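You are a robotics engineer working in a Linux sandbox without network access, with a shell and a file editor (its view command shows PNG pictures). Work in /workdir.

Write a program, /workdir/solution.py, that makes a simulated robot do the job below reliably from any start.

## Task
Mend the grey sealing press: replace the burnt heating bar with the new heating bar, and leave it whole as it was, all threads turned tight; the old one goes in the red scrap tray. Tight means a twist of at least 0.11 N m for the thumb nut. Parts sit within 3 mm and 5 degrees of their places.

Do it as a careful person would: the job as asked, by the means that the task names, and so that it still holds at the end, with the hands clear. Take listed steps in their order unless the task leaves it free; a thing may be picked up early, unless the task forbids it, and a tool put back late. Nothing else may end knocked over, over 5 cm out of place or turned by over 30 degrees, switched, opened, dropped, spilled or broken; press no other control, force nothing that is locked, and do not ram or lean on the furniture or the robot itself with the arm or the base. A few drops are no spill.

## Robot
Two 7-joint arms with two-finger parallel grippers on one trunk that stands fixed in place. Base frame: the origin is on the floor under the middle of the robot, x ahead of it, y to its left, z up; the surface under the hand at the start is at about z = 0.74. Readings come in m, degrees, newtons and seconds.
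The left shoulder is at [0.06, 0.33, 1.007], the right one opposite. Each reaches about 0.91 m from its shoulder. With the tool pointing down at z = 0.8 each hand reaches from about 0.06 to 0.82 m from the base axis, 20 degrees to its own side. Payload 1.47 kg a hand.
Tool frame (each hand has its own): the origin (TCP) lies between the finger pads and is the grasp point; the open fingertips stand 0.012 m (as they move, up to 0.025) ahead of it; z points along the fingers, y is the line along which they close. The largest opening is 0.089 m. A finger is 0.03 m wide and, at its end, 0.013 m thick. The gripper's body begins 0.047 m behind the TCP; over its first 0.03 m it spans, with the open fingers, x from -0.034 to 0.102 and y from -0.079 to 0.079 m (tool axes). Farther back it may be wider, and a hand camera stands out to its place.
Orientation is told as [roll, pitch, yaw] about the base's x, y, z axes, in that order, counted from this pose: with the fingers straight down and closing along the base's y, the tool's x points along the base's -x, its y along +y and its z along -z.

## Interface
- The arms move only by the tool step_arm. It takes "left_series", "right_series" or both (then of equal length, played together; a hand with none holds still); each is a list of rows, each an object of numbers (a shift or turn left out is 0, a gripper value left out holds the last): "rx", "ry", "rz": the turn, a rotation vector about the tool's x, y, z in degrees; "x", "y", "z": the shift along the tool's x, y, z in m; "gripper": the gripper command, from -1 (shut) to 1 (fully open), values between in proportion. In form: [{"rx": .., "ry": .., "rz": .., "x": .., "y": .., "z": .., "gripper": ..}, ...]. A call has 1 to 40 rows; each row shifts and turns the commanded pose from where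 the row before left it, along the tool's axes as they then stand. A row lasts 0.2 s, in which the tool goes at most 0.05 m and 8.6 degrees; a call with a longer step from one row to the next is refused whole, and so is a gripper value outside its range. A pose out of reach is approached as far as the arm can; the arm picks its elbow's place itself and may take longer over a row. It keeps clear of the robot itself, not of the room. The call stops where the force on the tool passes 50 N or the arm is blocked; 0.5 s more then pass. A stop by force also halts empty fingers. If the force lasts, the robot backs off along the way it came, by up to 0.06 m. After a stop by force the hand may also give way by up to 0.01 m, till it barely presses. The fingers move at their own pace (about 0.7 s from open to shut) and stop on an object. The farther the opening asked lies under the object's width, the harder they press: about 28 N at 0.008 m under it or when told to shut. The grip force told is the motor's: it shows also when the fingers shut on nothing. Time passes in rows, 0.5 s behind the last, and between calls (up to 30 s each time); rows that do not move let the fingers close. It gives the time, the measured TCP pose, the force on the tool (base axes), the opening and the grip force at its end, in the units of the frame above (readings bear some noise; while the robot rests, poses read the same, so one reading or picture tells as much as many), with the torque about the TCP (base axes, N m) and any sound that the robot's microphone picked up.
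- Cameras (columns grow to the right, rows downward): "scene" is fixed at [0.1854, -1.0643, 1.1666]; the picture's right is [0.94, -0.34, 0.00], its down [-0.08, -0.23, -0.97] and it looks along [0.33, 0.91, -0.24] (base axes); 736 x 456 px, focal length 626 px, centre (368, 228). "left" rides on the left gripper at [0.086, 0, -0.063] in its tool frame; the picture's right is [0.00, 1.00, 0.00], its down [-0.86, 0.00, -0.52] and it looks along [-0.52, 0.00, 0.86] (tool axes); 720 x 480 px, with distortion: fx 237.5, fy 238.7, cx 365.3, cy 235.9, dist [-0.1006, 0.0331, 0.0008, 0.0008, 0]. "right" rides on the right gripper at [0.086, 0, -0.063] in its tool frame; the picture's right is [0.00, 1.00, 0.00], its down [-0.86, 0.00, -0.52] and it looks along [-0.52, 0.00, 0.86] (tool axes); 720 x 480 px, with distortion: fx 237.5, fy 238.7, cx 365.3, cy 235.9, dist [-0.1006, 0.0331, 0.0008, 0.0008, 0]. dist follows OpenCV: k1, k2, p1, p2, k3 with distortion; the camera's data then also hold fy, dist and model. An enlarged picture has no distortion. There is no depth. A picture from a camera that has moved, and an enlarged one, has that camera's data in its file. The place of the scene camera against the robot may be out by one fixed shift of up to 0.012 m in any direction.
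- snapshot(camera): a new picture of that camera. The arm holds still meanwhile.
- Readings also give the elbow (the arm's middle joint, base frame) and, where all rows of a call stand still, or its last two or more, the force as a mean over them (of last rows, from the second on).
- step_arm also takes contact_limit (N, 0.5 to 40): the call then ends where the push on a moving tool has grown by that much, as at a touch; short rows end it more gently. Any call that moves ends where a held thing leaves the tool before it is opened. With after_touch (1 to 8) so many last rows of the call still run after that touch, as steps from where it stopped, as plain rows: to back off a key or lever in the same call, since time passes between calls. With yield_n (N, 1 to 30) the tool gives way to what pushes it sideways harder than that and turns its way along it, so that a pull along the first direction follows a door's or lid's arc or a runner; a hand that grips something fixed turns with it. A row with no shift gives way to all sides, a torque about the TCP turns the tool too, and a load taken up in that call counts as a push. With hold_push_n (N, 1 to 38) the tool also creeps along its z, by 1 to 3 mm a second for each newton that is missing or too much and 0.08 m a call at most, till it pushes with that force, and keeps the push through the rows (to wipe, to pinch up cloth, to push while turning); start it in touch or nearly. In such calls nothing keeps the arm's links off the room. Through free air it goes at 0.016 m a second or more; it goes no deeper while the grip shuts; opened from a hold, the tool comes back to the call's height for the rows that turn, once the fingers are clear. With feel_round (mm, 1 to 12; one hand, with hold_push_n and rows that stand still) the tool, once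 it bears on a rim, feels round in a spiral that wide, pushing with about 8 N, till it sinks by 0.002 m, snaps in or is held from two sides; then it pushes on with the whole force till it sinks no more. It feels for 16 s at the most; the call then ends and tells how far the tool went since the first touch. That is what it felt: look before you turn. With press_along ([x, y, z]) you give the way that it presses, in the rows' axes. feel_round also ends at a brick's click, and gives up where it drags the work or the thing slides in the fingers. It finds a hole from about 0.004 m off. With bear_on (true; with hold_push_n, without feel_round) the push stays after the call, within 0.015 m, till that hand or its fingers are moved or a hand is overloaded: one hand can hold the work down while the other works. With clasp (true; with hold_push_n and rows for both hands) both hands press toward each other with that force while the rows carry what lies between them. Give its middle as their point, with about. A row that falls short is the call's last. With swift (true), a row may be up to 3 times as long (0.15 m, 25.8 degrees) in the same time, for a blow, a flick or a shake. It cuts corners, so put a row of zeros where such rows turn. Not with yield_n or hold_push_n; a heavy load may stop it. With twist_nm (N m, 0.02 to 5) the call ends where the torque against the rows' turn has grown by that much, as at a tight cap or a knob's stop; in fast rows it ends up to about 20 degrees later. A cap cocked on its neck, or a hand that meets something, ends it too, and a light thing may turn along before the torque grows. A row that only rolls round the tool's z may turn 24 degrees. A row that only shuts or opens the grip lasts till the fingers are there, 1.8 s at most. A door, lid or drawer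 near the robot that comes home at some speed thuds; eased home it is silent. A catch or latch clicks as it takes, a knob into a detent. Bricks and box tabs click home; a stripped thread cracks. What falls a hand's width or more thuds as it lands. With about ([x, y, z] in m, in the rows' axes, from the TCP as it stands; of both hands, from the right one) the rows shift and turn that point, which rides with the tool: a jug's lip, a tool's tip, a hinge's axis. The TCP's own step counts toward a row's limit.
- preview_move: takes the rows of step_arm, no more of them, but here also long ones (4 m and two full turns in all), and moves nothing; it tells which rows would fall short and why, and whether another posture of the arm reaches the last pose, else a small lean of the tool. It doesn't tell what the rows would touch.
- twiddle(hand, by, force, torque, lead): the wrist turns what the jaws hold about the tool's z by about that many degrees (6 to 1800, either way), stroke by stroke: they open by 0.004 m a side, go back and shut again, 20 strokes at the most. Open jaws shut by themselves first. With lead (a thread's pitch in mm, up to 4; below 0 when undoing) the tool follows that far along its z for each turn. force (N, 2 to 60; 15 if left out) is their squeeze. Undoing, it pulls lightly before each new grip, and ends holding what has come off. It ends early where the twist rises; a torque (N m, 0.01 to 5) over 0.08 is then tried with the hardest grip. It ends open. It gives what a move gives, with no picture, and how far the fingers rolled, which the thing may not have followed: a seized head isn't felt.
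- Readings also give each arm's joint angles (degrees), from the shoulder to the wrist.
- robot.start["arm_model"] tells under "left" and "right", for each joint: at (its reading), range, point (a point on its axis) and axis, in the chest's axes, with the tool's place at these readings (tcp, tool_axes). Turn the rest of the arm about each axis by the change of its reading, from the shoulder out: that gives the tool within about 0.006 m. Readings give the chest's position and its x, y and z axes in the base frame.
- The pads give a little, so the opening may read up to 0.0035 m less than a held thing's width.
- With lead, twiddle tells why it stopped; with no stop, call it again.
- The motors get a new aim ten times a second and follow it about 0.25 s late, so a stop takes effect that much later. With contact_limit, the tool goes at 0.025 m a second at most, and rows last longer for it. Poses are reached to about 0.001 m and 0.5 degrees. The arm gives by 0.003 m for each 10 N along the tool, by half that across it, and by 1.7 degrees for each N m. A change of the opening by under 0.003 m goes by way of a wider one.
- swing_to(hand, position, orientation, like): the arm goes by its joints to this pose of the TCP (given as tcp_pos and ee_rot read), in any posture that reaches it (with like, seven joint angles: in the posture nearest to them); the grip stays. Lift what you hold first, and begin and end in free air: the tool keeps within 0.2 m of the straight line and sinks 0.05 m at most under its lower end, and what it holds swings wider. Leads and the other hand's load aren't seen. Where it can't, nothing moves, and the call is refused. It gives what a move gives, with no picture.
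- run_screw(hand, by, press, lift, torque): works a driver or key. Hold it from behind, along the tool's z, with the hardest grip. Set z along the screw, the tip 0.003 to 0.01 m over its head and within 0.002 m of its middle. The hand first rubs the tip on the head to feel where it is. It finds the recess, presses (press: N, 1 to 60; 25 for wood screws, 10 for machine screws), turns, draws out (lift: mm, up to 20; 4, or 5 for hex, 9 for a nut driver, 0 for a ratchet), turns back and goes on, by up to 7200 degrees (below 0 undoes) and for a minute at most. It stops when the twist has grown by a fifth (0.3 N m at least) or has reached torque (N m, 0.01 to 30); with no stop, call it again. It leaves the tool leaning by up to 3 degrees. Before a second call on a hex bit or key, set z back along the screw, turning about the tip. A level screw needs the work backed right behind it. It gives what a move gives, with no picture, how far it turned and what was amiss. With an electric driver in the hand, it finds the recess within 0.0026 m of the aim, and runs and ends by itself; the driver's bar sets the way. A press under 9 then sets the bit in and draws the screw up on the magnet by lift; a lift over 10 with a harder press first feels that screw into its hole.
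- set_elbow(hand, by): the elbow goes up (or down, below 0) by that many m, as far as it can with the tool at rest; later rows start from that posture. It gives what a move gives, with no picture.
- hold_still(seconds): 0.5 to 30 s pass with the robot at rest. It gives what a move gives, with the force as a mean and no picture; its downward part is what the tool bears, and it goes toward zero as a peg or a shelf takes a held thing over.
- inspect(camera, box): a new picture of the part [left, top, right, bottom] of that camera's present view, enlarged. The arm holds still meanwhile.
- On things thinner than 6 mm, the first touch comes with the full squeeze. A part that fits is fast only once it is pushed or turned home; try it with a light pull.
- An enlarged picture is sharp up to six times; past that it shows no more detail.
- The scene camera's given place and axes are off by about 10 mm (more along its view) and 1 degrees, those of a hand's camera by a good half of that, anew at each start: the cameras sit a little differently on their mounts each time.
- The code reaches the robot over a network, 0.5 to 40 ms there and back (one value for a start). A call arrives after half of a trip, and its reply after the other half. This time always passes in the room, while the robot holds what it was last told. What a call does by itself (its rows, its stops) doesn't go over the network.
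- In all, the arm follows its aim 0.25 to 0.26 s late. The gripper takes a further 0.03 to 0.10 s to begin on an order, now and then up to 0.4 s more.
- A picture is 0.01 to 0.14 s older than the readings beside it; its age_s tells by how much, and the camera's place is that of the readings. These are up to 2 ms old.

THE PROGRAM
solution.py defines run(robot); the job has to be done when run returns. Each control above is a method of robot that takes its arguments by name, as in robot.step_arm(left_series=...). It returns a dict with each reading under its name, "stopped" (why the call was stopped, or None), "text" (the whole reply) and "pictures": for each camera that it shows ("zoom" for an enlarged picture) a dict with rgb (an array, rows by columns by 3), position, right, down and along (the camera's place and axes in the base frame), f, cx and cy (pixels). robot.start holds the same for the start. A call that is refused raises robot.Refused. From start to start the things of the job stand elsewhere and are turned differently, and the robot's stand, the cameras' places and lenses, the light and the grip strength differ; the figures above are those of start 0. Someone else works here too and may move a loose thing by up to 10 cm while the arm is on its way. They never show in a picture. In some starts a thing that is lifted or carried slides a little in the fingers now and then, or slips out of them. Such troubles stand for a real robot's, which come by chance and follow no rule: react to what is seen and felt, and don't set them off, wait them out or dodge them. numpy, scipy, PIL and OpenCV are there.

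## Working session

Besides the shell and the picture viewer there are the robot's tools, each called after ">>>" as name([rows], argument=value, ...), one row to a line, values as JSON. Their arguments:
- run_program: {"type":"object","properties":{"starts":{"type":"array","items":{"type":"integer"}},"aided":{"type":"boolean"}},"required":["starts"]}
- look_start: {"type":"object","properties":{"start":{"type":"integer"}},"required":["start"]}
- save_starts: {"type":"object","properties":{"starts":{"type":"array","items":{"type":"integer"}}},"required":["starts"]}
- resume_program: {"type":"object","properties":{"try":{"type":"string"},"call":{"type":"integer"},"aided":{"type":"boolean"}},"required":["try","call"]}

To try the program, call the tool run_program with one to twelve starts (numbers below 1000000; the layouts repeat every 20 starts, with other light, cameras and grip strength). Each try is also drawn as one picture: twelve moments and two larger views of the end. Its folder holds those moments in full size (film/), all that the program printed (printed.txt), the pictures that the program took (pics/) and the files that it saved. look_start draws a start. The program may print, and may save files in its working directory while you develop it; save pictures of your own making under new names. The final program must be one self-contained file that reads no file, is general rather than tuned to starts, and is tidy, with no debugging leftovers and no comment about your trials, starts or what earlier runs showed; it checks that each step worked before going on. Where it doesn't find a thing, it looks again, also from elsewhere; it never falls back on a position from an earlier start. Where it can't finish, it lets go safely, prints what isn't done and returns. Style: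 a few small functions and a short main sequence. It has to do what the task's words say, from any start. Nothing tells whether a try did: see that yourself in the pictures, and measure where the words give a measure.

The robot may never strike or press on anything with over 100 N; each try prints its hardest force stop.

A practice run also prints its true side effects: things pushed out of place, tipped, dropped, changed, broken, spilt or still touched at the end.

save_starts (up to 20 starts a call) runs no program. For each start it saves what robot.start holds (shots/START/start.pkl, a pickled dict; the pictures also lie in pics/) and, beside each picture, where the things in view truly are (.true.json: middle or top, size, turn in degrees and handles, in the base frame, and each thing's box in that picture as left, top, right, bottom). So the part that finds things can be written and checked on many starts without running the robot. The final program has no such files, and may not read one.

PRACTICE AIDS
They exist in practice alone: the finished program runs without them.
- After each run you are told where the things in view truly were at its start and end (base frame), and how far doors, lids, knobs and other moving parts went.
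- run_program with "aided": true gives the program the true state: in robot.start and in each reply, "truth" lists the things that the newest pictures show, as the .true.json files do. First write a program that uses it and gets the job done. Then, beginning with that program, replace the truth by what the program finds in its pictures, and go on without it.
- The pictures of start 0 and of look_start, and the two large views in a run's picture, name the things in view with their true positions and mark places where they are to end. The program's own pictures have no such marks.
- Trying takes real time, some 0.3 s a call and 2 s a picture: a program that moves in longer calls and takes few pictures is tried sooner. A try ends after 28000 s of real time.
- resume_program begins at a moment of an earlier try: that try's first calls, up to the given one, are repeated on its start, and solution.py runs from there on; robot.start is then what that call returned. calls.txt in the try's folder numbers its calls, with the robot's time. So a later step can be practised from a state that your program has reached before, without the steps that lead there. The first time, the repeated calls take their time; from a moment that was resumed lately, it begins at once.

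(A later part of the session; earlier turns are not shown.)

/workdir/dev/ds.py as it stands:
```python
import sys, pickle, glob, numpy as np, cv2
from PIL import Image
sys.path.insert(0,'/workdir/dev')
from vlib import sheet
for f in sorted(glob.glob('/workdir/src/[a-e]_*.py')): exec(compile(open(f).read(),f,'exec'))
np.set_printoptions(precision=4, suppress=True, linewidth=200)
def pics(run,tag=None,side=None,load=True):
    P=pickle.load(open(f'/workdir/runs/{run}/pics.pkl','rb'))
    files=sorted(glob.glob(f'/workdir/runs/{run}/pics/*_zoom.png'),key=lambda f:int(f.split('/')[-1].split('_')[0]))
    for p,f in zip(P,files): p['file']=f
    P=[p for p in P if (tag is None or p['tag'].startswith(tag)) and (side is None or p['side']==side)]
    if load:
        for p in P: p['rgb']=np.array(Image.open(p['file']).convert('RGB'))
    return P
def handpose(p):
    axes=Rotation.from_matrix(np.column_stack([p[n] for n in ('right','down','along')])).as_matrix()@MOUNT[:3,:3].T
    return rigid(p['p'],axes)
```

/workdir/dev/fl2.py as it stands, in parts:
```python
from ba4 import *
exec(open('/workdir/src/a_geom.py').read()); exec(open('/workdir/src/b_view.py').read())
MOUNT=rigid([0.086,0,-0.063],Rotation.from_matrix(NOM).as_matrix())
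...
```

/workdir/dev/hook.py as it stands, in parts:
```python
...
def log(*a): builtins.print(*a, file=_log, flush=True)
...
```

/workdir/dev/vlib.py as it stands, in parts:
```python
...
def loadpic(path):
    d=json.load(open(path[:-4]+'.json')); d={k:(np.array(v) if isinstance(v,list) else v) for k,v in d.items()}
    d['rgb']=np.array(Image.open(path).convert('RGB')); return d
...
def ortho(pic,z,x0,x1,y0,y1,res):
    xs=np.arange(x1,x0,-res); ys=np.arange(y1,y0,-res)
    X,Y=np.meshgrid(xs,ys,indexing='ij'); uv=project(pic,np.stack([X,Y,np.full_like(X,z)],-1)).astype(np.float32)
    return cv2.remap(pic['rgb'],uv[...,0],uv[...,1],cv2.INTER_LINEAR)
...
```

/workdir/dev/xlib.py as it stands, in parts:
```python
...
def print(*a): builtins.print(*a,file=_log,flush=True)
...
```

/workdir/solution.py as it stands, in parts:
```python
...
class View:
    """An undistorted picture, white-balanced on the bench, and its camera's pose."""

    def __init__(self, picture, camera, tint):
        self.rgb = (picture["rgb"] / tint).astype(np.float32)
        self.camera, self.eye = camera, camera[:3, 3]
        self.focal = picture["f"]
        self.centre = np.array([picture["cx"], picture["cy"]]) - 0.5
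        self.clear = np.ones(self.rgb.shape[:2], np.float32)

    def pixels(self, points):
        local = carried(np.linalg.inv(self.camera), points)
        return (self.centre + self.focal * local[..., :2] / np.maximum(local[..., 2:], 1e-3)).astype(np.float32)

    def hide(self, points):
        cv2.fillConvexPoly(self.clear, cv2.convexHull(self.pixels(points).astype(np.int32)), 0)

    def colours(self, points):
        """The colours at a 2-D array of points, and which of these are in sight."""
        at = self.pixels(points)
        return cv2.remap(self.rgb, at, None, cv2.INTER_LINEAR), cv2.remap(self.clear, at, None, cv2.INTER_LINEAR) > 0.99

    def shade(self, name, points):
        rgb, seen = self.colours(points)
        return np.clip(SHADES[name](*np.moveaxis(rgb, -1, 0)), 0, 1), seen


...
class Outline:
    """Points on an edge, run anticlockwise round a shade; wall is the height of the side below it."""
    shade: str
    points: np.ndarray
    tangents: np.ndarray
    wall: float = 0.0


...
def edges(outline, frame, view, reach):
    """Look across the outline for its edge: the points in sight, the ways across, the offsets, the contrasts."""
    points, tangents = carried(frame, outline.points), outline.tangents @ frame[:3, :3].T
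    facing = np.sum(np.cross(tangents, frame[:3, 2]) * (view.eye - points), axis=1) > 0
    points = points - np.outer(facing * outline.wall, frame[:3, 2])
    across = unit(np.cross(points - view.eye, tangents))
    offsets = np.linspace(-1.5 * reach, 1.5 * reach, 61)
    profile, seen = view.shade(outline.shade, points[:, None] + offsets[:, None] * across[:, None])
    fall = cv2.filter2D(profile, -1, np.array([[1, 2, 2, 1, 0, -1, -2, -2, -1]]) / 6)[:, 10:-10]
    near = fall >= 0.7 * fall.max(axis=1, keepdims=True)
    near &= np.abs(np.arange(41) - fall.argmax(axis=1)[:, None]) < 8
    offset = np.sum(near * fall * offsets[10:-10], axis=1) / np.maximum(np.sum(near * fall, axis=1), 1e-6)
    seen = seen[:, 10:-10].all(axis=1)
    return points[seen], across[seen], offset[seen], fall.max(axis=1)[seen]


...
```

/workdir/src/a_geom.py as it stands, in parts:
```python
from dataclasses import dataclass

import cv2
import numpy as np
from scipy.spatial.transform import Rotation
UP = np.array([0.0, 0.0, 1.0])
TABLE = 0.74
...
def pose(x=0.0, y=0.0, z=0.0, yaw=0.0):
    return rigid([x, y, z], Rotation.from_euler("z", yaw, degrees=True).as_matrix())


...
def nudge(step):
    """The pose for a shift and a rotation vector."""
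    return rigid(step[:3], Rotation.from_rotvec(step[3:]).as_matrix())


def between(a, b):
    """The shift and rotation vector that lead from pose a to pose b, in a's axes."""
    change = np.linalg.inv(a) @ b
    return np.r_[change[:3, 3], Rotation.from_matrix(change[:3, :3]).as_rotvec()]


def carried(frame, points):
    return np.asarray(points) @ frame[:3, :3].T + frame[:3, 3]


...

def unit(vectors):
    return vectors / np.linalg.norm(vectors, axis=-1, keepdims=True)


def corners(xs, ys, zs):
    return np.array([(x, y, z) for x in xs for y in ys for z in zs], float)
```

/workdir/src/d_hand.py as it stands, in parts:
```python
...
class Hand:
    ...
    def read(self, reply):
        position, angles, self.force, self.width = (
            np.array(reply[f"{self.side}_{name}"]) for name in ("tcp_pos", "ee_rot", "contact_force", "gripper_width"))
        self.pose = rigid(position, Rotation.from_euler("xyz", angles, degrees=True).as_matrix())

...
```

View /workdir/m.png

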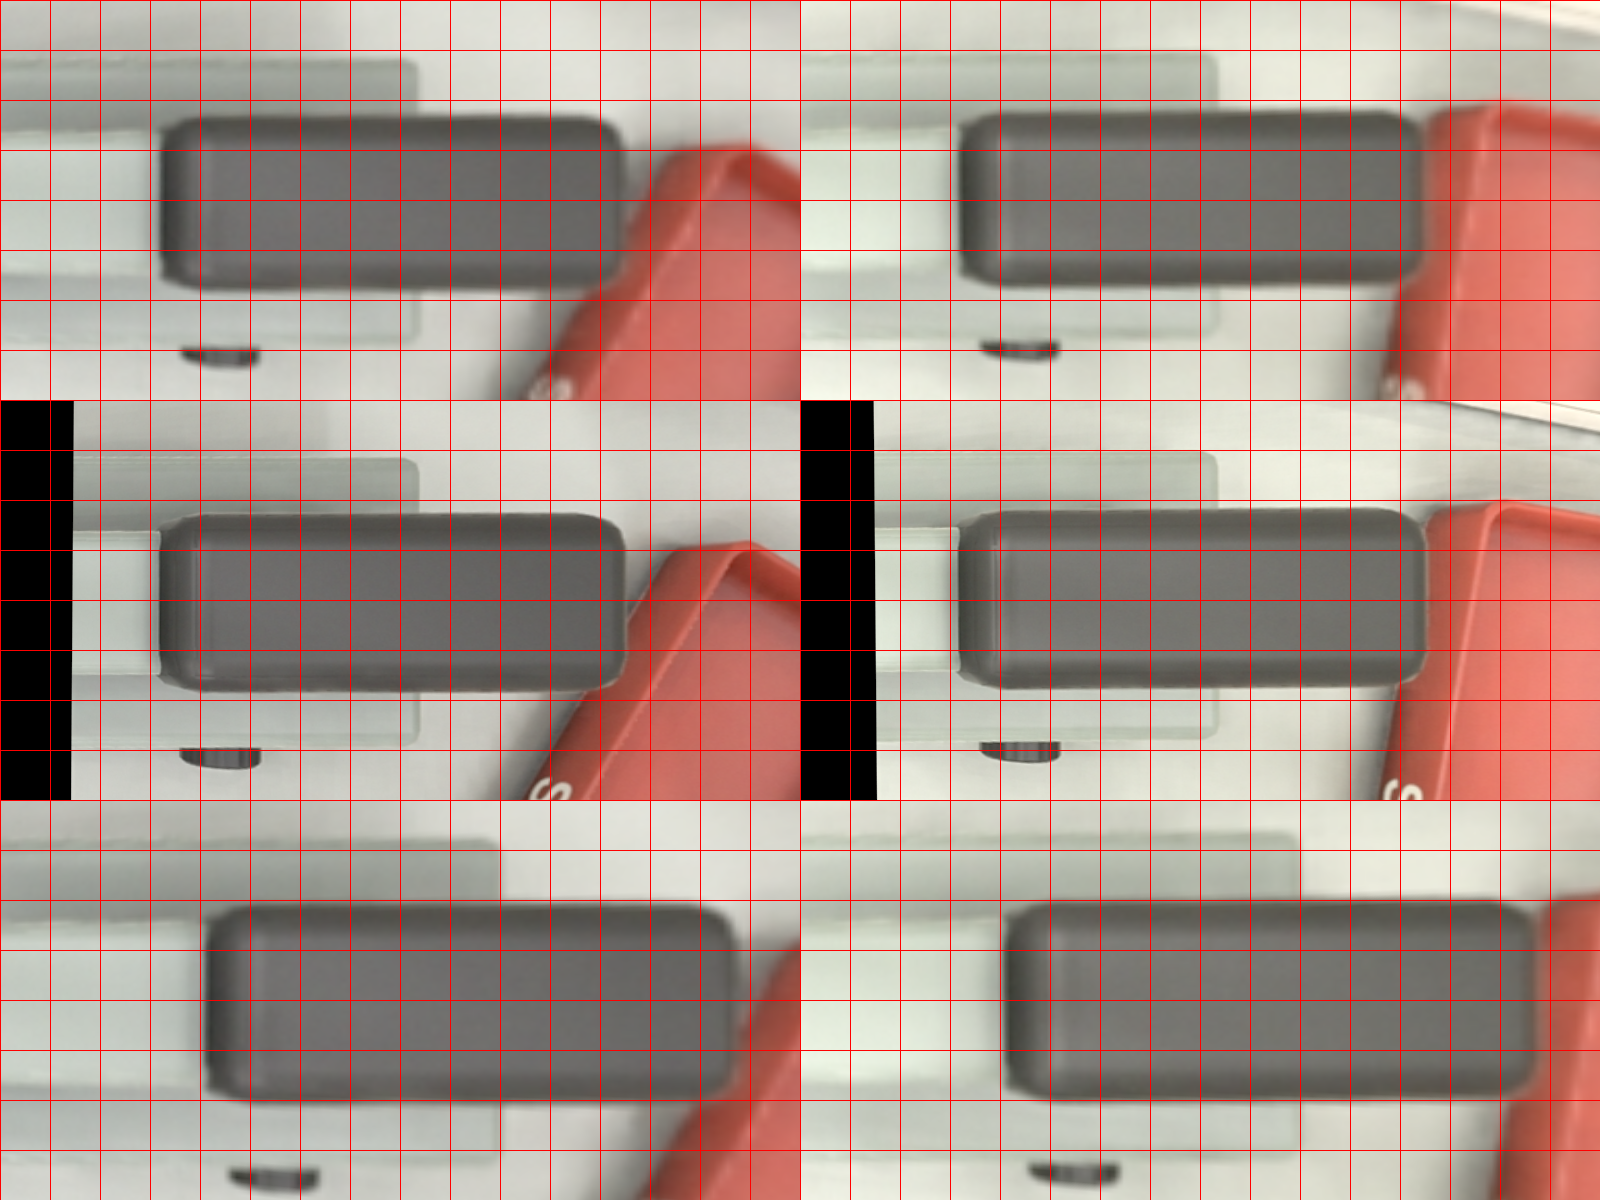

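```bash
cd /workdir/dev && python -c "
import json,glob,numpy as np
for s in range(20):
    T={}
    for f in glob.glob(f'../shots/{s}/pics/*.true.json'):
        d=json.load(open(f)); d=d if isinstance(d,list) else d.get('things',d)
        for t in d: T[t['name']]=t
    c=T['cloth cover']; p=np.array(c['centre'][:2]); a=np.radians(c['yaw']); u=np.array([np.cos(a),np.sin(a)])
    r=lambda q:'%.2f/%.2f'%(np.linalg.norm(q-[0.06,0.33]),np.linalg.norm(q-[0.06,-0.33]))
    lf=T.get('leaflet',{})
    print(s,p,c['yaw'],'press',r(p),'nutH',r(p+0.116*u),'nutF',r(p-0.116*u),'bar',r(np.array(T['new heating bar']['centre'][:2])),'tray',r(np.array(T['red scrap tray']['centre'][:2])),'leaf',lf.get('centre'),lf.get('yaw'))
"
```

```text
0 [0.626 0.049] -82.0 press 0.63/0.68 nutH 0.70/0.64 nutF 0.57/0.74 bar 0.53/0.55 tray 0.76/0.52 leaf None None
1 [0.546 0.083] -77.0 press 0.55/0.64 nutH 0.63/0.59 nutF 0.48/0.70 bar 0.41/0.52 tray 0.66/0.46 leaf [0.789, -0.05, 0.873] -93.0
2 [ 0.613 -0.07 ] -105.0 press 0.68/0.61 nutH 0.73/0.54 nutF 0.65/0.69 bar 0.41/0.72 tray 0.54/0.50 leaf [0.821, 0.084, 0.873] -90.0
3 [ 0.619 -0.061] -88.0 press 0.68/0.62 nutH 0.76/0.58 nutF 0.62/0.68 bar 0.49/0.57 tray 0.62/0.42 leaf None None
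4 [0.616 0.012] -88.0 press 0.64/0.65 nutH 0.71/0.60 nutF 0.59/0.72 bar 0.47/0.65 tray 0.61/0.41 leaf [0.84, -0.043, 0.873] -92.0
5 [0.619 0.091] -75.0 press 0.61/0.70 nutH 0.69/0.67 nutF 0.54/0.75 bar 0.39/0.74 tray 0.51/0.49 leaf None None
6 [0.611 0.044] -93.0 press 0.62/0.67 nutH 0.68/0.60 nutF 0.58/0.74 bar 0.46/0.67 tray 0.60/0.49 leaf None None
7 [ 0.56  -0.004] -91.0 press 0.60/0.60 nutH 0.67/0.54 nutF 0.55/0.67 bar 0.37/0.64 tray 0.56/0.42 leaf [0.753, 0.017, 0.873] -87.0
8 [0.603 0.056] -75.0 press 0.61/0.67 nutH 0.69/0.64 nutF 0.54/0.71 bar 0.38/0.72 tray 0.50/0.50 leaf None None
9 [ 0.635 -0.018] -72.0 press 0.67/0.65 nutH 0.76/0.64 nutF 0.59/0.68 bar 0.41/0.68 tray 0.55/0.50 leaf None None
10 [ 0.545 -0.029] -88.0 press 0.60/0.57 nutH 0.68/0.52 nutF 0.54/0.64 bar 0.35/0.61 tray 0.55/0.41 leaf [0.749, -0.009, 0.873] -79.0
11 [ 0.586 -0.103] -74.0 press 0.68/0.57 nutH 0.78/0.57 nutF 0.59/0.60 bar 0.36/0.63 tray 0.55/0.39 leaf None None
12 [0.584 0.051] -107.0 press 0.59/0.65 nutH 0.63/0.56 nutF 0.58/0.74 bar 0.48/0.47 tray 0.75/0.53 leaf [0.85, -0.051, 0.873] -89.0
13 [ 0.619 -0.074] -97.0 press 0.69/0.61 nutH 0.75/0.56 nutF 0.64/0.68 bar 0.48/0.72 tray 0.56/0.45 leaf None None
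14 [ 0.582 -0.135] -84.0 press 0.70/0.56 nutH 0.79/0.54 nutF 0.62/0.60 bar 0.49/0.68 tray 0.59/0.40 leaf None None
15 [0.536 0.05 ] -98.0 press 0.55/0.61 nutH 0.61/0.53 nutF 0.52/0.70 bar 0.34/0.57 tray 0.53/0.41 leaf [0.759, -0.06, 0.873] -88.0
16 [ 0.561 -0.1  ] -73.0 press 0.66/0.55 nutH 0.76/0.55 nutF 0.57/0.58 bar 0.37/0.56 tray 0.58/0.37 leaf None None
17 [ 0.625 -0.056] -87.0 press 0.68/0.63 nutH 0.76/0.59 nutF 0.62/0.68 bar 0.40/0.54 tray 0.61/0.49 leaf None None
18 [ 0.569 -0.028] -109.0 press 0.62/0.59 nutH 0.66/0.51 nutF 0.60/0.68 bar 0.36/0.63 tray 0.53/0.40 leaf None None
19 [0.601 0.002] -74.0 press 0.63/0.63 nutH 0.72/0.61 nutF 0.55/0.68 bar 0.40/0.58 tray 0.57/0.40 leaf None None
```

```bash
cd /workdir/dev && cat xlib.py | sed -n 1,200p; cat e11.py e12.py; cat ../runs/014_start3/printed.txt | cut -c1-220 | tail -n 60
```

```text
import numpy as np, cv2, pickle, time
from scipy.spatial.transform import Rotation as Rot
np.set_printoptions(precision=4, suppress=True, linewidth=160)
import builtins
_log=open('log.txt','w')
def print(*a): builtins.print(*a,file=_log,flush=True)
R0=np.diag([-1.,1.,-1.])
def rpy(r,p,y): return Rot.from_euler('xyz',[r,p,y],degrees=True).as_matrix()@R0
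def down(y): return rpy(0,0,y)
class W:
    n=0
class Hand:
    def __init__(s,robot,side):
        s.robot=robot; s.side=side; W.last=robot.start; W.truth={}; s.note(robot.start); s.sync()
    def sync(s,g=1.0):
        if g==1: s.cp,s.cR=s.p,s.R
        else:
            s.cp=s.cp+g*(s.p-s.cp); s.cR=s.cR@Rot.from_rotvec(g*Rot.from_matrix(s.cR.T@s.R).as_rotvec()).as_matrix()
    def note(s,r):
        W.last=r
        if r.get('truth'): W.truth=r['truth']
        return r
    def get(s,k): return np.array(W.last[s.side+'_'+k])
    @property
    def p(s): return s.get('tcp_pos')
    @property
    def R(s): return rpy(*s.get('ee_rot'))
    def say(s,tag=''):
        print(f"#{W.n} {tag} t={W.last['time_s']} {s.side} p={s.p} r={s.get('ee_rot')} F={s.get('contact_force')} T={s.get('torque')} w={s.get('gripper_width')} g={s.get('grip_force')} {str(W.last['stopped'] or '')[:70]}", {k:v for k,v in W.last.items() if 'sound' in k or 'heard' in k} or '')
    def call(s,name,**k):
        W.n+=1
        r=getattr(s.robot,name)(**k)
        if r.get('truth'): W.truth=r['truth']
        if s.side+'_tcp_pos' in r: s.note(r)
        return r
    def rows(s,p,R,step=0.04,turn=8.0):
        p0,Ra=s.cp,s.cR
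        rv=Rot.from_matrix(Ra.T@R).as_rotvec(degrees=True)
        n=int(max(1,np.ceil(np.linalg.norm(p-p0)/step),np.ceil(np.linalg.norm(rv)/turn)))
        out=[]
        for i in range(n):
            Ri=Ra@Rot.from_rotvec(rv*i/n,degrees=True).as_matrix()
            d=Ri.T@(p-p0)/n
            out.append(dict(zip(['x','y','z','rx','ry','rz'],map(float,[*d,*(rv/n)]))))
        return out
    def play(s,rows,**k):
        return s.call('step_arm',**{s.side+'_series':rows},**k)
    def go(s,p,R=None,step=0.04,grip=None,**k):
        R=s.cR if R is None else R; p=np.array(p,float)
        rows=s.rows(p,R,step)
        if grip is not None: rows[0]['gripper']=grip/0.089*2-1
        for i in range(0,len(rows),40):
            r=s.play(rows[i:i+40],**k)
            if r['stopped']: break
        s.cp,s.cR=p,R
        s.sync(1.0 if r['stopped'] else 0.2)
        return r
    def grip(s,w): return s.play([{'gripper':w/0.089*2-1}])
    def still(s,t=0.5): return s.call('hold_still',seconds=t)
    def snap(s,cam=None): 
        r=s.call('snapshot',camera=cam or s.side); return r
    def zoom(s,box,cam=None): return s.call('inspect',camera=cam or s.side,box=[int(b) for b in box])
    def zoom_at(s,P,mag,pic):
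        d=np.array(P)-pic['position']; z=d@pic['along']; x=d@pic['right']/z; y=d@pic['down']/z
        H,Wd=pic['rgb'].shape[:2]
        if 'dist' in pic:
            r2=x*x+y*y; k=1+pic['dist'][0]*r2+pic['dist'][1]*r2*r2; x*=k;y*=k
        u=pic['cx']+pic['f']*x; v=pic['cy']+pic['f']*y
        w,h=Wd/mag/2,H/mag/2
        u=np.clip(u,w,Wd-w); v=np.clip(v,h,H-h)
        return s.zoom([u-w,v-h,u+w,v+h],cam=None if 'dist' in pic else 'scene')
def things(t):
    if isinstance(t,dict): t=t.get('things',t)
    return t

Z=np.array([0,0,1.])
def vec(a): return np.array([np.cos(np.radians(a)),np.sin(np.radians(a)),0])
def look(h,P,mags):
    pic=h.snap()['pictures'][h.side]
    for q,m in zip(P,mags): h.zoom_at(q,m,pic)
def extra():
    print('   ',[l for l in W.last['text'].split('\n') if not l.startswith(('left_','right_','chest','time'))])
def tr(*names):
    print('    truth',[(t['name'][:9],t['centre'],t['yaw'],t['tilt']) for t in W.truth if any(n in t['name'] for n in names) and 'centre' in t])
def turn(h,by,rise,step=20,**k):
    n=int(np.ceil(abs(by)/step))
    r=h.play([{'rz':by/n,'z':-rise/n}]*n,**k)
    h.cR=h.cR@Rot.from_euler('z',by,degrees=True).as_matrix(); h.cp=h.cp+Z*rise
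    if r['stopped']: h.sync()
    return r
def js(h,tag=''): print(tag,W.last['time_s'],h.p,h.get('ee_rot'),h.get('joint angles'),h.get('elbow')[2])
def settle(h,p,R=None,tol=0.0007,n=4):
    p=np.array(p,float); R=h.cR if R is None else R
    h.go(p,R)
    for i in range(n):
        if np.abs(h.p-p).max()<tol: break
        h.sync(0.6); h.go(p,R)
META=[]
def campic(h):
    p0=h.robot.start['pictures'][h.side]; R=h.R
    return dict(position=h.p+R@[0.086,0,-0.063],right=R@[0,1,0],down=R@[-0.856,0,-0.517],along=R@[-0.517,0,0.856],**{k:p0[k] for k in ('f','cx','cy','dist','rgb')})
def rec(h,tag,P=None,mag=None,box=None):
    if box is not None: r=h.zoom(box); pic=r['pictures']['zoom']
    elif P is None: r=h.snap(); pic=r['pictures'][h.side]
    else: r=h.zoom_at(P,mag,campic(h)); pic=r['pictures']['zoom']
    pic=dict(pic); pic['png']=cv2.imencode('.png',pic.pop('rgb'))[1].tobytes()
    META.append(dict(pic,tag=tag,side=h.side,p=h.p,R=h.R,w=float(h.get('gripper_width')),truth=r.get('truth')))
def save(): pickle.dump(META,open('meta.pkl','wb'))
def T(name,t): return [x for x in t if x['name']==name]
ZN=0.8313
def pull(h,tag):
    z=h.cp.copy(); r=h.play(h.rows(z+Z*0.004,h.cR,0.002)+[{}]*3); h.cp=z+Z*0.004; h.say('   pull '+tag)
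    held=h.get('contact_force')[2]<-2.5
    if held: settle(h,z,tol=0.0006)
    return held
def nut(h): rec(h,'held',h.p-Z*0.02,4); tr('nut')
def run(robot):
    R=Hand(robot,'right'); L=Hand(robot,'left'); t=robot.start['truth']
    cov=T('cloth cover',t)[0]; c=np.array(cov['centre'])*[1,1,0]; th=cov['yaw']; u=vec(th)
    var={-77:0,-88:1,-75:2,-93:3}[int(th)]
    nuts=sorted([np.array(x['centre'])*[1,1,0] for x in T('thumb nut',t)],key=lambda p:p[1])
    L.go([0.35,0.35,1.08])
    R.go(c+Z*0.93,down(th),grip=0.06)
    settle(R,c+Z*0.838); R.grip(0)
    R.go(c+Z*0.87,step=0.005); R.go(c+Z*0.92)
    q=np.array([0.5,{0:-0.335,1:-0.385,2:-0.235,3:-0.285}[var],0])
    R.go(q+Z*0.92,down(0)); R.go(q+Z*0.80)
    R.go(q+Z*0.74,step=0.004,contact_limit=4)
    R.grip(0.05); R.go(q+Z*0.92)
    if var%2: R.go([0.35,-0.35,1.05]); h=L; n=nuts[1]; a0,a1=10,140
    else: h=R; n=nuts[0]; a0,a1=-140,-10
    h.go(n+Z*0.92,down(a0),grip=0.031); settle(h,n+Z*ZN,tol=0.0005); h.say('at')
    h.grip(0); h.say('grip')
    if var<2:
        for i in range(4): turn(h,-2,0); h.still(1); h.say('less')
        turn(h,-122,0,step=15); h.say('turned'); nut(h)
        if var==0:
            turn(h,110,0,step=15)
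            for i in range(9): turn(h,2,0); h.still(1); h.say('more')
            nut(h); h.grip(0.031); turn(h,-120,0); h.grip(0)
            for i in range(40):
                turn(h,3,0); h.still(1); h.say('more')
                if i%8==7: nut(h)
        else:
            h.grip(0.031); h.call('twiddle',hand=h.side,by=360,force=20,lead=0.8,torque=0.18); h.sync(); h.say('tw'); extra(); nut(h)
            h.grip(0.031); settle(h,n+Z*ZN,down(a1),tol=0.0005); h.grip(0)
            turn(h,60,0,step=2,twist_nm=0.25); h.say('twist'); extra(); nut(h)
            h.grip(0.031); settle(h,n+Z*ZN,down(a1),tol=0.0005); h.grip(0)
            for i in range(12): turn(h,-1,0); h.still(1); h.say('less')
            nut(h)
    else:
        for i in range(22):
            turn(h,-130,0,step=15); h.say('turned')
            if h.get('gripper_width')<0.02: return
            if i>13 and not pull(h,str(i)): break
            h.grip(0.031); turn(h,130,0,step=19); h.grip(0)
        h.go(h.cp+Z*0.02,step=0.003); h.say('up'); nut(h)
        settle(h,n+Z*0.843+[0.0015,0.0015,0],down(a1)); h.go(h.cp-Z*0.02,step=0.002,contact_limit=3); h.say('  touch')
        h.play([{}]*3,hold_push_n=4,feel_round=4); h.sync(); h.say('felt'); extra(); nut(h)
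        turn(h,130,0,step=12); h.say('turned in'); pull(h,'')
        h.grip(0.031); settle(h,h.cp*[1,1,0]+Z*ZN,down((a0+a1)/2),tol=0.0005)
        for i in range(5):
            h.call('twiddle',hand=h.side,by=1800,force=20,torque=0.18); h.sync(); h.say('tw'); extra(); nut(h)
            if W.last['stopped']: break
    h.grip(0.035); h.go(h.cp+Z*0.1); rec(h,'end'); tr('nut','cover'); save()
ZN=0.8313
def pull(h,tag):
    z=h.cp.copy(); r=h.play(h.rows(z+Z*0.004,h.cR,0.002)+[{}]*3); h.cp=z+Z*0.004; h.say('   pull '+tag)
    held=h.get('contact_force')[2]<-2.5
    if held: settle(h,z,tol=0.0006)
    return held
def nut(h): rec(h,'held',h.p-Z*0.02,4); tr('nut')
def run(robot):
    R=Hand(robot,'right'); L=Hand(robot,'left'); t=robot.start['truth']
    cov=T('cloth cover',t)[0]; c=np.array(cov['centre'])*[1,1,0]; th=cov['yaw']; u=vec(th)
    var={-77:0,-88:1,-75:2,-93:3}[int(th)]
    nuts=sorted([np.array(x['centre'])*[1,1,0] for x in T('thumb nut',t)],key=lambda p:p[1])
    L.go([0.35,0.35,1.08])
    for k in range(3):
        R.go(c+Z*0.93,down(th),grip=0.06)
        settle(R,c+Z*0.838); R.grip(0); R.say('arm')
        R.go(c+Z*0.87,step=0.005); R.say('lift'); 
        if R.get('gripper_width')>0.02: R.go(c+Z*0.92); R.say('lift')
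        rec(R,'armheld'); tr('arm')
        if R.get('gripper_width')>0.02: break
    q=np.array([0.5,{0:-0.335,1:-0.385,2:-0.235,3:-0.285}[var],0])
    R.go(q+Z*0.92,down(0)); R.say('carried')
    if R.get('gripper_width')<0.02: return
    R.go(q+Z*0.80)
    R.go(q+Z*0.74,step=0.004,contact_limit=4)
    R.grip(0.05); R.go(q+Z*0.92)
    if var%2: R.go([0.35,-0.35,1.05]); h=L; n=nuts[1]; a0,a1=10,140
    else: h=R; n=nuts[0]; a0,a1=-140,-10
    h.go(n+Z*0.92,down(a0),grip=0.031); settle(h,n+Z*ZN,tol=0.0005); h.say('at')
    h.grip(0); h.say('grip')
    turn(h,-130,0,step=15); h.say('turned'); nut(h)
    if var==0:
        turn(h,110,0,step=15)
        for i in range(5): turn(h,4,0); h.still(1); h.say('more')
        for k in range(2):
            nut(h); h.grip(0.031); settle(h,n+Z*ZN,down(a1),tol=0.0005); h.grip(0)
            for i in range(24):
                turn(h,5,0); h.still(1); h.say('more')
                if i%6==5: nut(h)
    else:
        step={1:2,2:6,3:12}[var]
        turn(h,70,0,step=15)
        for lim in (0.1,0.12,0.15,0.2,0.25,0.3,0.35):
            h.grip(0.031); settle(h,n+Z*ZN,down(a1),tol=0.0005); h.grip(0)
            turn(h,min(130,40*step),0,step=step,twist_nm=lim); h.say('twist %g'%lim); nut(h)
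    h.grip(0.035); h.go(h.cp+Z*0.1); rec(h,'end'); tr('nut','cover'); save()
```

```bash
cd /workdir/src && python - <<'EOF'
s=open('a_geom.py').read()
s=s.replace('''from dataclasses import dataclass
''','''"""Replaces the burnt heating bar of the sealing press.

The press is a stack: body, heating bar on two pins, cloth cover on two studs, two thumb nuts, arm in its forks.
The parts are found with the hand cameras, which are calibrated on their own fingers, and are seated by touch.
"""
from dataclasses import dataclass

''',1).replace("from dataclasses import dataclass\n\n\nimport","from dataclasses import dataclass\n\nimport")
s=s.replace('''def unit(''','''def apart(a, b):
    """The level distance between two poses."""
    return np.linalg.norm(a[:2, 3] - b[:2, 3])


def unit(''')
s=s.replace('''def corners(xs, ys, zs):''','''def lattice(xs, ys, zs):''')
open('a_geom.py','w').write(s)
EOF
cat > b_view.py <<'EOF'


# ---------------------------------------------------------------- pictures

SHADES = {  # each is 0 on the bare bench and near 1 on its material
    "brass": lambda r, g, b: (g - b) / np.clip(g, 0.3, 0.8) / 0.6,
    "cloth": lambda r, g, b: np.minimum((r - b) / (r + 0.1), 2 * (g - b) / (g + 0.1)) / 0.36,
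    "red": lambda r, g, b: (r - 1.3 * g) / (r + 0.1) / 0.35,
    "black": lambda r, g, b: (0.66 - np.maximum(r, g)) / 0.4,
    "green": lambda r, g, b: (g - r) / (g + 0.1) / 0.04,
}


def bench_colour(rgb):
    pixels = rgb.reshape(-1, 3).astype(float)
    grey = (pixels.max(axis=1) < 1.25 * pixels.min(axis=1)) & (pixels.min(axis=1) > 0.6 * np.median(pixels))
    return np.median(pixels[grey], axis=0)


class View:
    """An undistorted picture, white-balanced on the bench, and its camera's pose."""

    def __init__(self, picture, camera, tint):
        self.rgb = (picture["rgb"] / tint).astype(np.float32)
        self.camera, self.eye = camera, camera[:3, 3]
        self.focal = picture["f"]
        self.centre = np.array([picture["cx"], picture["cy"]]) - 0.5
        self.clear = np.ones(self.rgb.shape[:2], np.float32)

    def pixels(self, points):
        local = carried(np.linalg.inv(self.camera), points)
        return (self.centre + self.focal * local[..., :2] / np.maximum(local[..., 2:], 0.005)).astype(np.float32)

    def hide(self, points):
        cv2.fillConvexPoly(self.clear, cv2.convexHull(self.pixels(points).astype(np.int32)), 0)

    def colours(self, points):
        """The colours at a 2-D array of points, and which of these are in sight."""
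        at = self.pixels(points)
        return cv2.remap(self.rgb, at, None, cv2.INTER_LINEAR), cv2.remap(self.clear, at, None, cv2.INTER_LINEAR) > 0.99

    def shade(self, name, points):
        rgb, seen = self.colours(points)
        return np.clip(SHADES[name](*np.moveaxis(rgb, -1, 0)), 0, 1), seen


# ---------------------------------------------------------------- outlines and their fit to close pictures

@dataclass
class Outline:
    """Points on an edge, run anticlockwise round a shade; wall is the height of the side below it."""
    shade: str
    points: np.ndarray
    tangents: np.ndarray
    wall: float = 0.0


def lines(shade, segments, wall=0.0):
    segments = np.array(segments, float)
    points = np.concatenate([np.linspace(start, end, 24) for start, end in segments])
    return Outline(shade, points, np.repeat(unit(segments[:, 1] - segments[:, 0]), 24, axis=0), wall)


def sides(shade, back, front, y, z, wall=0.0):
    return lines(shade, [[(back, -y, z), (front, -y, z)], [(front, y, z), (back, y, z)]], wall)


def ends(shade, back, front, y, wall=0.0):
    """Two cross edges, each given by its x and z."""
    (x0, z0), (x1, z1) = back, front
    return lines(shade, [[(x0, y, z0), (x0, -y, z0)], [(x1, -y, z1), (x1, y, z1)]], wall)


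def ring(x, radius, z, count):
    angles = np.linspace(0, 2 * np.pi, count, endpoint=False)
    return np.column_stack([x + radius * np.cos(angles), radius * np.sin(angles), np.full(count, z)])


def circle(shade, x, radius, z, wall=0.0):
    return Outline(shade, ring(x, radius, z, 32), np.cross(UP, ring(0, 1, 0, 32)), wall)


def edges(outline, frame, view, reach):
    """Look across the outline for its edge: the points in sight, the ways across, the offsets, the contrasts."""
    points, tangents = carried(frame, outline.points), outline.tangents @ frame[:3, :3].T
    facing = np.sum(np.cross(tangents, frame[:3, 2]) * (view.eye - points), axis=1) > 0
    points = points - np.outer(facing * outline.wall, frame[:3, 2])
    across = unit(np.cross(points - view.eye, tangents))
    offsets = np.linspace(-1.5 * reach, 1.5 * reach, 61)
    profile, seen = view.shade(outline.shade, points[:, None] + offsets[:, None] * across[:, None])
    fall = cv2.filter2D(profile, -1, np.array([[1, 2, 2, 1, 0, -1, -2, -2, -1]]) / 6)[:, 10:-10]
    near = fall >= 0.7 * fall.max(axis=1, keepdims=True)
    near &= np.abs(np.arange(41) - fall.argmax(axis=1)[:, None]) < 8
    offset = np.sum(near * fall * offsets[10:-10], axis=1) / np.maximum(np.sum(near * fall, axis=1), 1e-6)
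    seen = seen[:, 10:-10].all(axis=1)
    return points[seen], across[seen], offset[seen], fall.max(axis=1)[seen]


def agreement(outlines, frame, views):
    """The share of its points in sight that lie on an edge, for the worst of the outlines."""
    shares = []
    for outline in outlines:
        _, _, offset, contrast = map(np.concatenate, zip(*(edges(outline, frame, view, 0.002) for view in views)))
        shares.append(np.sum((np.abs(offset) < 0.0009) & (contrast > 0.08)) / max(len(offset), 16))
    return min(shares)


def fit(outlines, views, start, freedom, reach):
    """Shift and turn a frame, by about its freedom (m, degrees), till its outlines lie on edges within reach."""
    stiffness = 0.0003 / np.maximum(np.r_[freedom[:3], np.radians(freedom[3:])], 1e-7)
    frame = start
    for reach in np.r_[reach, np.geomspace(reach, 0.001, 6), 0.001]:
        found = [edges(outline, frame, view, reach) for view in views for outline in outlines]
        points, across, offset, contrast = map(np.concatenate, zip(*found))
        slopes = np.hstack([across @ frame[:3, :3], np.cross(points - frame[:3, 3], across) @ frame[:3, :3]])
        step = np.zeros(6)
        for scale in (1.0, 0.5, 0.25, 0.15, 0.15):
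            miss = offset - slopes @ step
            weight = np.clip(contrast / 0.2, 0, 1) / (1 + (miss / (scale * reach)) ** 2)
            step = np.linalg.solve(slopes.T * weight @ slopes + np.diag(stiffness ** 2),
                                   slopes.T * weight @ offset - stiffness ** 2 * between(start, frame))
        frame = frame @ nudge(step)
    return frame


# ---------------------------------------------------------------- charts of the bench, from wide pictures

CELL = 0.002
GRID = np.stack(np.meshgrid(np.arange(0.24, 0.78, CELL), np.arange(-0.56, 0.44, CELL), [0.0], indexing="ij"), -1)[:, :, 0]


def distances(point):
    return np.linalg.norm(GRID[..., :2] - point[:2], axis=-1)


def shifted(chart, offsets):
    """For each offset, the chart as read that far from each of its cells."""
    cells = np.round(offsets[:, :2] / CELL).astype(int)
    margin, (rows, columns) = np.abs(cells).max(), chart.shape
    padded = np.pad(chart, margin)
    return [padded[i:i + rows, j:j + columns] for i, j in cells + margin]


def best_frame(scores, z):
    """The highest score of (yaw, chart of scores) pairs, and its frame."""
    score, cell, yaw = max((chart.max(), chart.argmax(), yaw) for yaw, chart in scores)
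    return score, pose(*GRID.reshape(-1, 3)[cell, :2], z, yaw)


def search(shape, view, z, bias):
    """Where a shape that lies at a height shows all of its marks best: the score and the frame."""
    charts = [np.multiply(*view.shade(shade, GRID + UP * (z + on[0, 2]))) for shade, on, _ in shape.marks]

    def score(turn):
        return np.min([sum(shifted(chart, carried(turn, on))) / len(on) - sum(shifted(chart, carried(turn, off))) / len(off)
                       for chart, (_, on, off) in zip(charts, shape.marks)], axis=0)

    return best_frame(((yaw, score(pose(yaw=yaw)) + bias) for yaw in range(0, shape.period, 3)), z)


def bare_table(views):
    """Charts of where the grey bench lies bare, and the wooden table beside it."""
    bench, wood = np.zeros((2, *GRID.shape[:2]), bool)
    for view in views:
        rgb, seen = view.colours(GRID + UP * TABLE)
        r, g, b = np.moveaxis(cv2.GaussianBlur(rgb, (0, 0), 1) + 0.01, -1, 0)
        smooth = np.hypot(*np.gradient(np.log(g))) < 0.02
        bench |= wide_patches(seen & smooth & (np.abs(r / b - 1) < 0.12) & (g > 0.7))
        wood |= wide_patches(seen & (np.abs(r / g - 1.27) < 0.15) & (np.abs(b / g - 0.63) < 0.15) & (g > 0.55))
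    return bench, wood


def wide_patches(chart):
    opened = cv2.morphologyEx(chart.astype(np.uint8), cv2.MORPH_OPEN, np.ones((7, 7)))
    _, labels, stats, _ = cv2.connectedComponentsWithStats(opened, connectivity=4)
    return (labels > 0) & (stats[labels, cv2.CC_STAT_AREA] * CELL ** 2 > 0.015)
EOF
cat > c_parts.py <<'EOF'


# ---------------------------------------------------------------- the parts

@dataclass(eq=False)
class Shape:
    """A part's looks and measures, in a frame at the middle of its underside whose x runs along it."""
    outlines: list  # edges to fit in close pictures
    marks: list  # a shade, points that have it and points that don't: to find the part in wide pictures
    sights: list  # x and radius of what the close pictures take in
    extent: tuple  # back, front, half width, height
    period: int  # it looks the same after a turn by so many degrees
    width: float = 0.0  # between the fingers
    grip: float = 0.03  # the TCP's height when it is grasped
    play: float = 0.0  # on its seat

    def box(self):
        back, front, half_width, height = self.extent
        return lattice((back, front), (-half_width, half_width), (0, height))

    def turns(self):
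        return [pose(yaw=yaw) for yaw in range(0, 360, self.period)]


@dataclass(eq=False)
class Part:
    name: str
    shape: Shape
    levels: tuple  # the heights at which it may lie
    frame: np.ndarray = None  # where it was last seen


def spot(x, radius, margin, z):
    return "brass", ring(x, radius, z, 6), ring(x, radius + margin, z, 10)


def strip(shade, back, front, y, z):
    xs = np.linspace(back + 0.005, front - 0.005, 7)
    beside = lattice(xs, (-y - 0.008, y + 0.008), [z]), lattice((back - 0.008, front + 0.008), np.linspace(-y, y, 5), [z])
    return shade, lattice(xs, (0.005 - y, y - 0.005), [z]), np.vstack(beside)


BODY = 0.792  # the top of the press's body, whose frame lies there, with x toward the forks
PIN, STUD, FORK = 0.082, 0.116, 0.17  # along the press
NUT_TIGHT, NUT_LOOSE, ARM_SEAT = 0.003, 0.008, 0.012  # above the body

ARM = Shape([sides("black", -0.138, -0.07, 0.018, 0.039), ends("black", (-0.147, 0.043), (-0.0565, 0.033), 0.011)],
            [strip("black", -0.147, -0.057, 0.018, 0.04),
             ("green", lattice(np.linspace(-0.03, 0.12, 8), (-0.006, 0.006), [0.033]), ring(-0.2, 0.02, 0.033, 8))],
            [(-0.1, 0.055)], (-0.15, 0.185, 0.019, 0.045), 360, width=0.031, grip=0.034)
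COVER = Shape([sides("cloth", -0.098, 0.098, 0.0118, 0.012), ends("cloth", (-0.103, 0.012), (0.103, 0.012), 0.009)],
              [strip("cloth", -0.103, 0.103, 0.012, 0.012)],
              [(-0.085, 0.035), (0.085, 0.035)], (-0.129, 0.129, 0.013, 0.012), 180, width=0.0253, grip=0.0275, play=0.0015)
BAR = Shape([circle("brass", x, 0.005, 0.009) for x in (-PIN, PIN)], [spot(x, 0.003, 0.006, 0.009) for x in (-PIN, PIN)],
            [(-PIN, 0.02), (PIN, 0.02)], (-0.092, 0.092, 0.007, 0.009), 180, width=0.0139, grip=0.027, play=0.001)
NUT = Shape([circle("brass", 0, 0.0115, 0.016, wall=0.011)], [spot(0, 0.006, 0.016, 0.012)],
            [(0, 0.025)], (-0.012, 0.012, 0.012, 0.016), 3, width=0.0225, grip=0.0315)
TRAY = Shape([sides("red", -0.11, 0.11, 0.0425, 0.022, 0.02), ends("red", (-0.1225, 0.022), (0.1225, 0.022), 0.03, 0.02)],
             [strip("red", -0.125, 0.125, 0.046, 0.015)], [(0, 0.16)], (-0.123, 0.123, 0.043, 0.022), 180)
PINS = Shape([circle("brass", x, 0.002, 0.006, wall=0.006) for x in (-PIN, PIN)],
             [spot(x, 0.001, 0.007, 0.003) for x in (-PIN, PIN)], BAR.sights, BAR.extent, 180)
NUTS = Shape([circle("brass", x, 0.0115, NUT_TIGHT + 0.016, wall=0.011) for x in (-STUD, STUD)],
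             [spot(x, 0.006, 0.016, NUT_TIGHT + 0.012) for x in (-STUD, STUD)],
             [(-STUD, 0.025), (STUD, 0.025)], COVER.extent, 180)
PRESS_EXTENT = lattice((-0.15, 0.19), (-0.05, 0.05), [0])
EOF
cd ../dev && python - <<'EOF'
import pickle,numpy as np
from PIL import Image
exec(open('../src/a_geom.py').read()); exec(open('../src/b_view.py').read())
C=pickle.load(open('c4.pkl','rb'))
for (s,side),(M,t) in C.items():
    im=np.array(Image.open(f'../runs/015_start{s}/pics/000_{side}.png').convert('RGB'))
    a=bench_colour(im[:260,120:600])/t; print(s,side[0],a.round(3),(a[0]/a[1]).round(3),(a[2]/a[1]).round(3),end=' | ' if side=='left' else '\n')
EOF
```

```text
0 l [1.061 1.062 1.066] 0.999 1.004 | 0 r [0.953 0.954 0.952] 0.999 0.998
1 l [0.845 0.83  0.821] 1.019 0.989 | 1 r [0.923 0.923 0.918] 1.0 0.995
2 l [0.823 0.8   0.81 ] 1.029 1.012 | 2 r [0.815 0.777 0.781] 1.049 1.005
3 l [0.893 0.89  0.895] 1.004 1.006 | 3 r [0.892 0.872 0.866] 1.023 0.993
4 l [0.753 0.722 0.727] 1.043 1.007 | 4 r [1.056 1.06  1.055] 0.996 0.996
5 l [0.795 0.761 0.763] 1.044 1.003 | 5 r [0.931 0.93  0.938] 1.001 1.009
6 l [0.894 0.856 0.857] 1.043 1.001 | 6 r [1.065 1.03  1.034] 1.034 1.003
7 l [0.948 0.945 0.944] 1.003 0.999 | 7 r [0.851 0.857 0.86 ] 0.992 1.003
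8 l [0.87  0.852 0.852] 1.021 0.999 | 8 r [0.919 0.898 0.896] 1.024 0.997
9 l [1.032 1.005 1.006] 1.027 1.0 | 9 r [0.876 0.848 0.854] 1.033 1.007
10 l [1.025 1.015 1.025] 1.01 1.01 | 10 r [1.006 1.    1.   ] 1.006 1.0
11 l [0.885 0.863 0.872] 1.025 1.01 | 11 r [0.87  0.844 0.852] 1.03 1.01
```

```bash
cd /workdir/dev && python - <<'EOF'
import pickle,numpy as np
from vlib import *
import ds
C=pickle.load(open('c4.pkl','rb'))
for s in (0,2,4,5,7):
  for side in ('left','right'):
    a=loadpic(f'../runs/015_start{s}/pics/000_{side}.png'); y=0.15 if side=='left' else -0.15
    out=[]
    P=ds.pics(f'015_start{s}',None,side)
    for b in (a,P[0],P[1]):
        o=ortho(b,0.74,0.36,0.52,y-0.1,y+0.1,0.004); out.append(np.median(o[...,1]))
    print(s,side,out,C[s,side][1], [np.percentile(p['rgb'][...,1],70) for p in P if p['tag'].startswith('eye')])
EOF
```

```text
0 left [np.float64(89.0), np.float64(81.0), np.float64(84.0)] [82. 81. 76.] [np.float64(93.0), np.float64(90.0), np.float64(101.0), np.float64(82.0), np.float64(98.0), np.float64(93.0), np.float64(100.0), np.float64(93.0)]
0 right [np.float64(174.0), np.float64(176.0), np.float64(167.0)] [169. 174. 167.] [np.float64(203.0), np.float64(162.0), np.float64(203.0), np.float64(177.0), np.float64(208.0), np.float64(189.0), np.float64(193.0), np.float64(178.0)]
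2 left [np.float64(154.0), np.float64(154.0), np.float64(149.0)] [164. 155. 147.] [np.float64(133.0), np.float64(163.0), np.float64(160.0), np.float64(172.0), np.float64(150.0), np.float64(161.0), np.float64(163.0), np.float64(164.0)]
2 right [np.float64(161.0), np.float64(153.0), np.float64(145.5)] [168. 166. 162.] []
4 left [np.float64(194.0), np.float64(186.0), np.float64(186.0)] [166. 180. 176.] [np.float64(165.0), np.float64(164.0), np.float64(169.0), np.float64(191.0), np.float64(165.0), np.float64(198.0), np.float64(177.0), np.float64(197.0)]
4 right [np.float64(78.0), np.float64(82.0), np.float64(78.0)] [162. 168. 163.] [np.float64(140.0), np.float64(167.0), np.float64(167.0), np.float64(170.0), np.float64(167.0), np.float64(194.0), np.float64(152.0), np.float64(177.0)]
5 left [np.float64(199.0), np.float64(189.0), np.float64(186.0)] [195. 197. 186.] [np.float64(196.0), np.float64(183.0), np.float64(185.0), np.float64(210.0), np.float64(193.0), np.float64(196.0), np.float64(225.0), np.float64(206.0)]
5 right [np.float64(136.0), np.float64(139.0), np.float64(126.0)] [160. 157. 145.] []
7 left [np.float64(177.0), np.float64(164.0), np.float64(181.0)] [153. 163. 160.] [np.float64(187.0), np.float64(173.0), np.float64(177.0), np.float64(161.0), np.float64(154.0), np.float64(159.0), np.float64(174.0), np.float64(187.0)]
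7 right [np.float64(90.0), np.float64(95.0), np.float64(90.0)] [194. 189. 178.] [np.float64(194.0), np.float64(173.0), np.float64(165.0), np.float64(161.0), np.float64(161.0), np.float64(197.0), np.float64(184.0), np.float64(168.0)]
```

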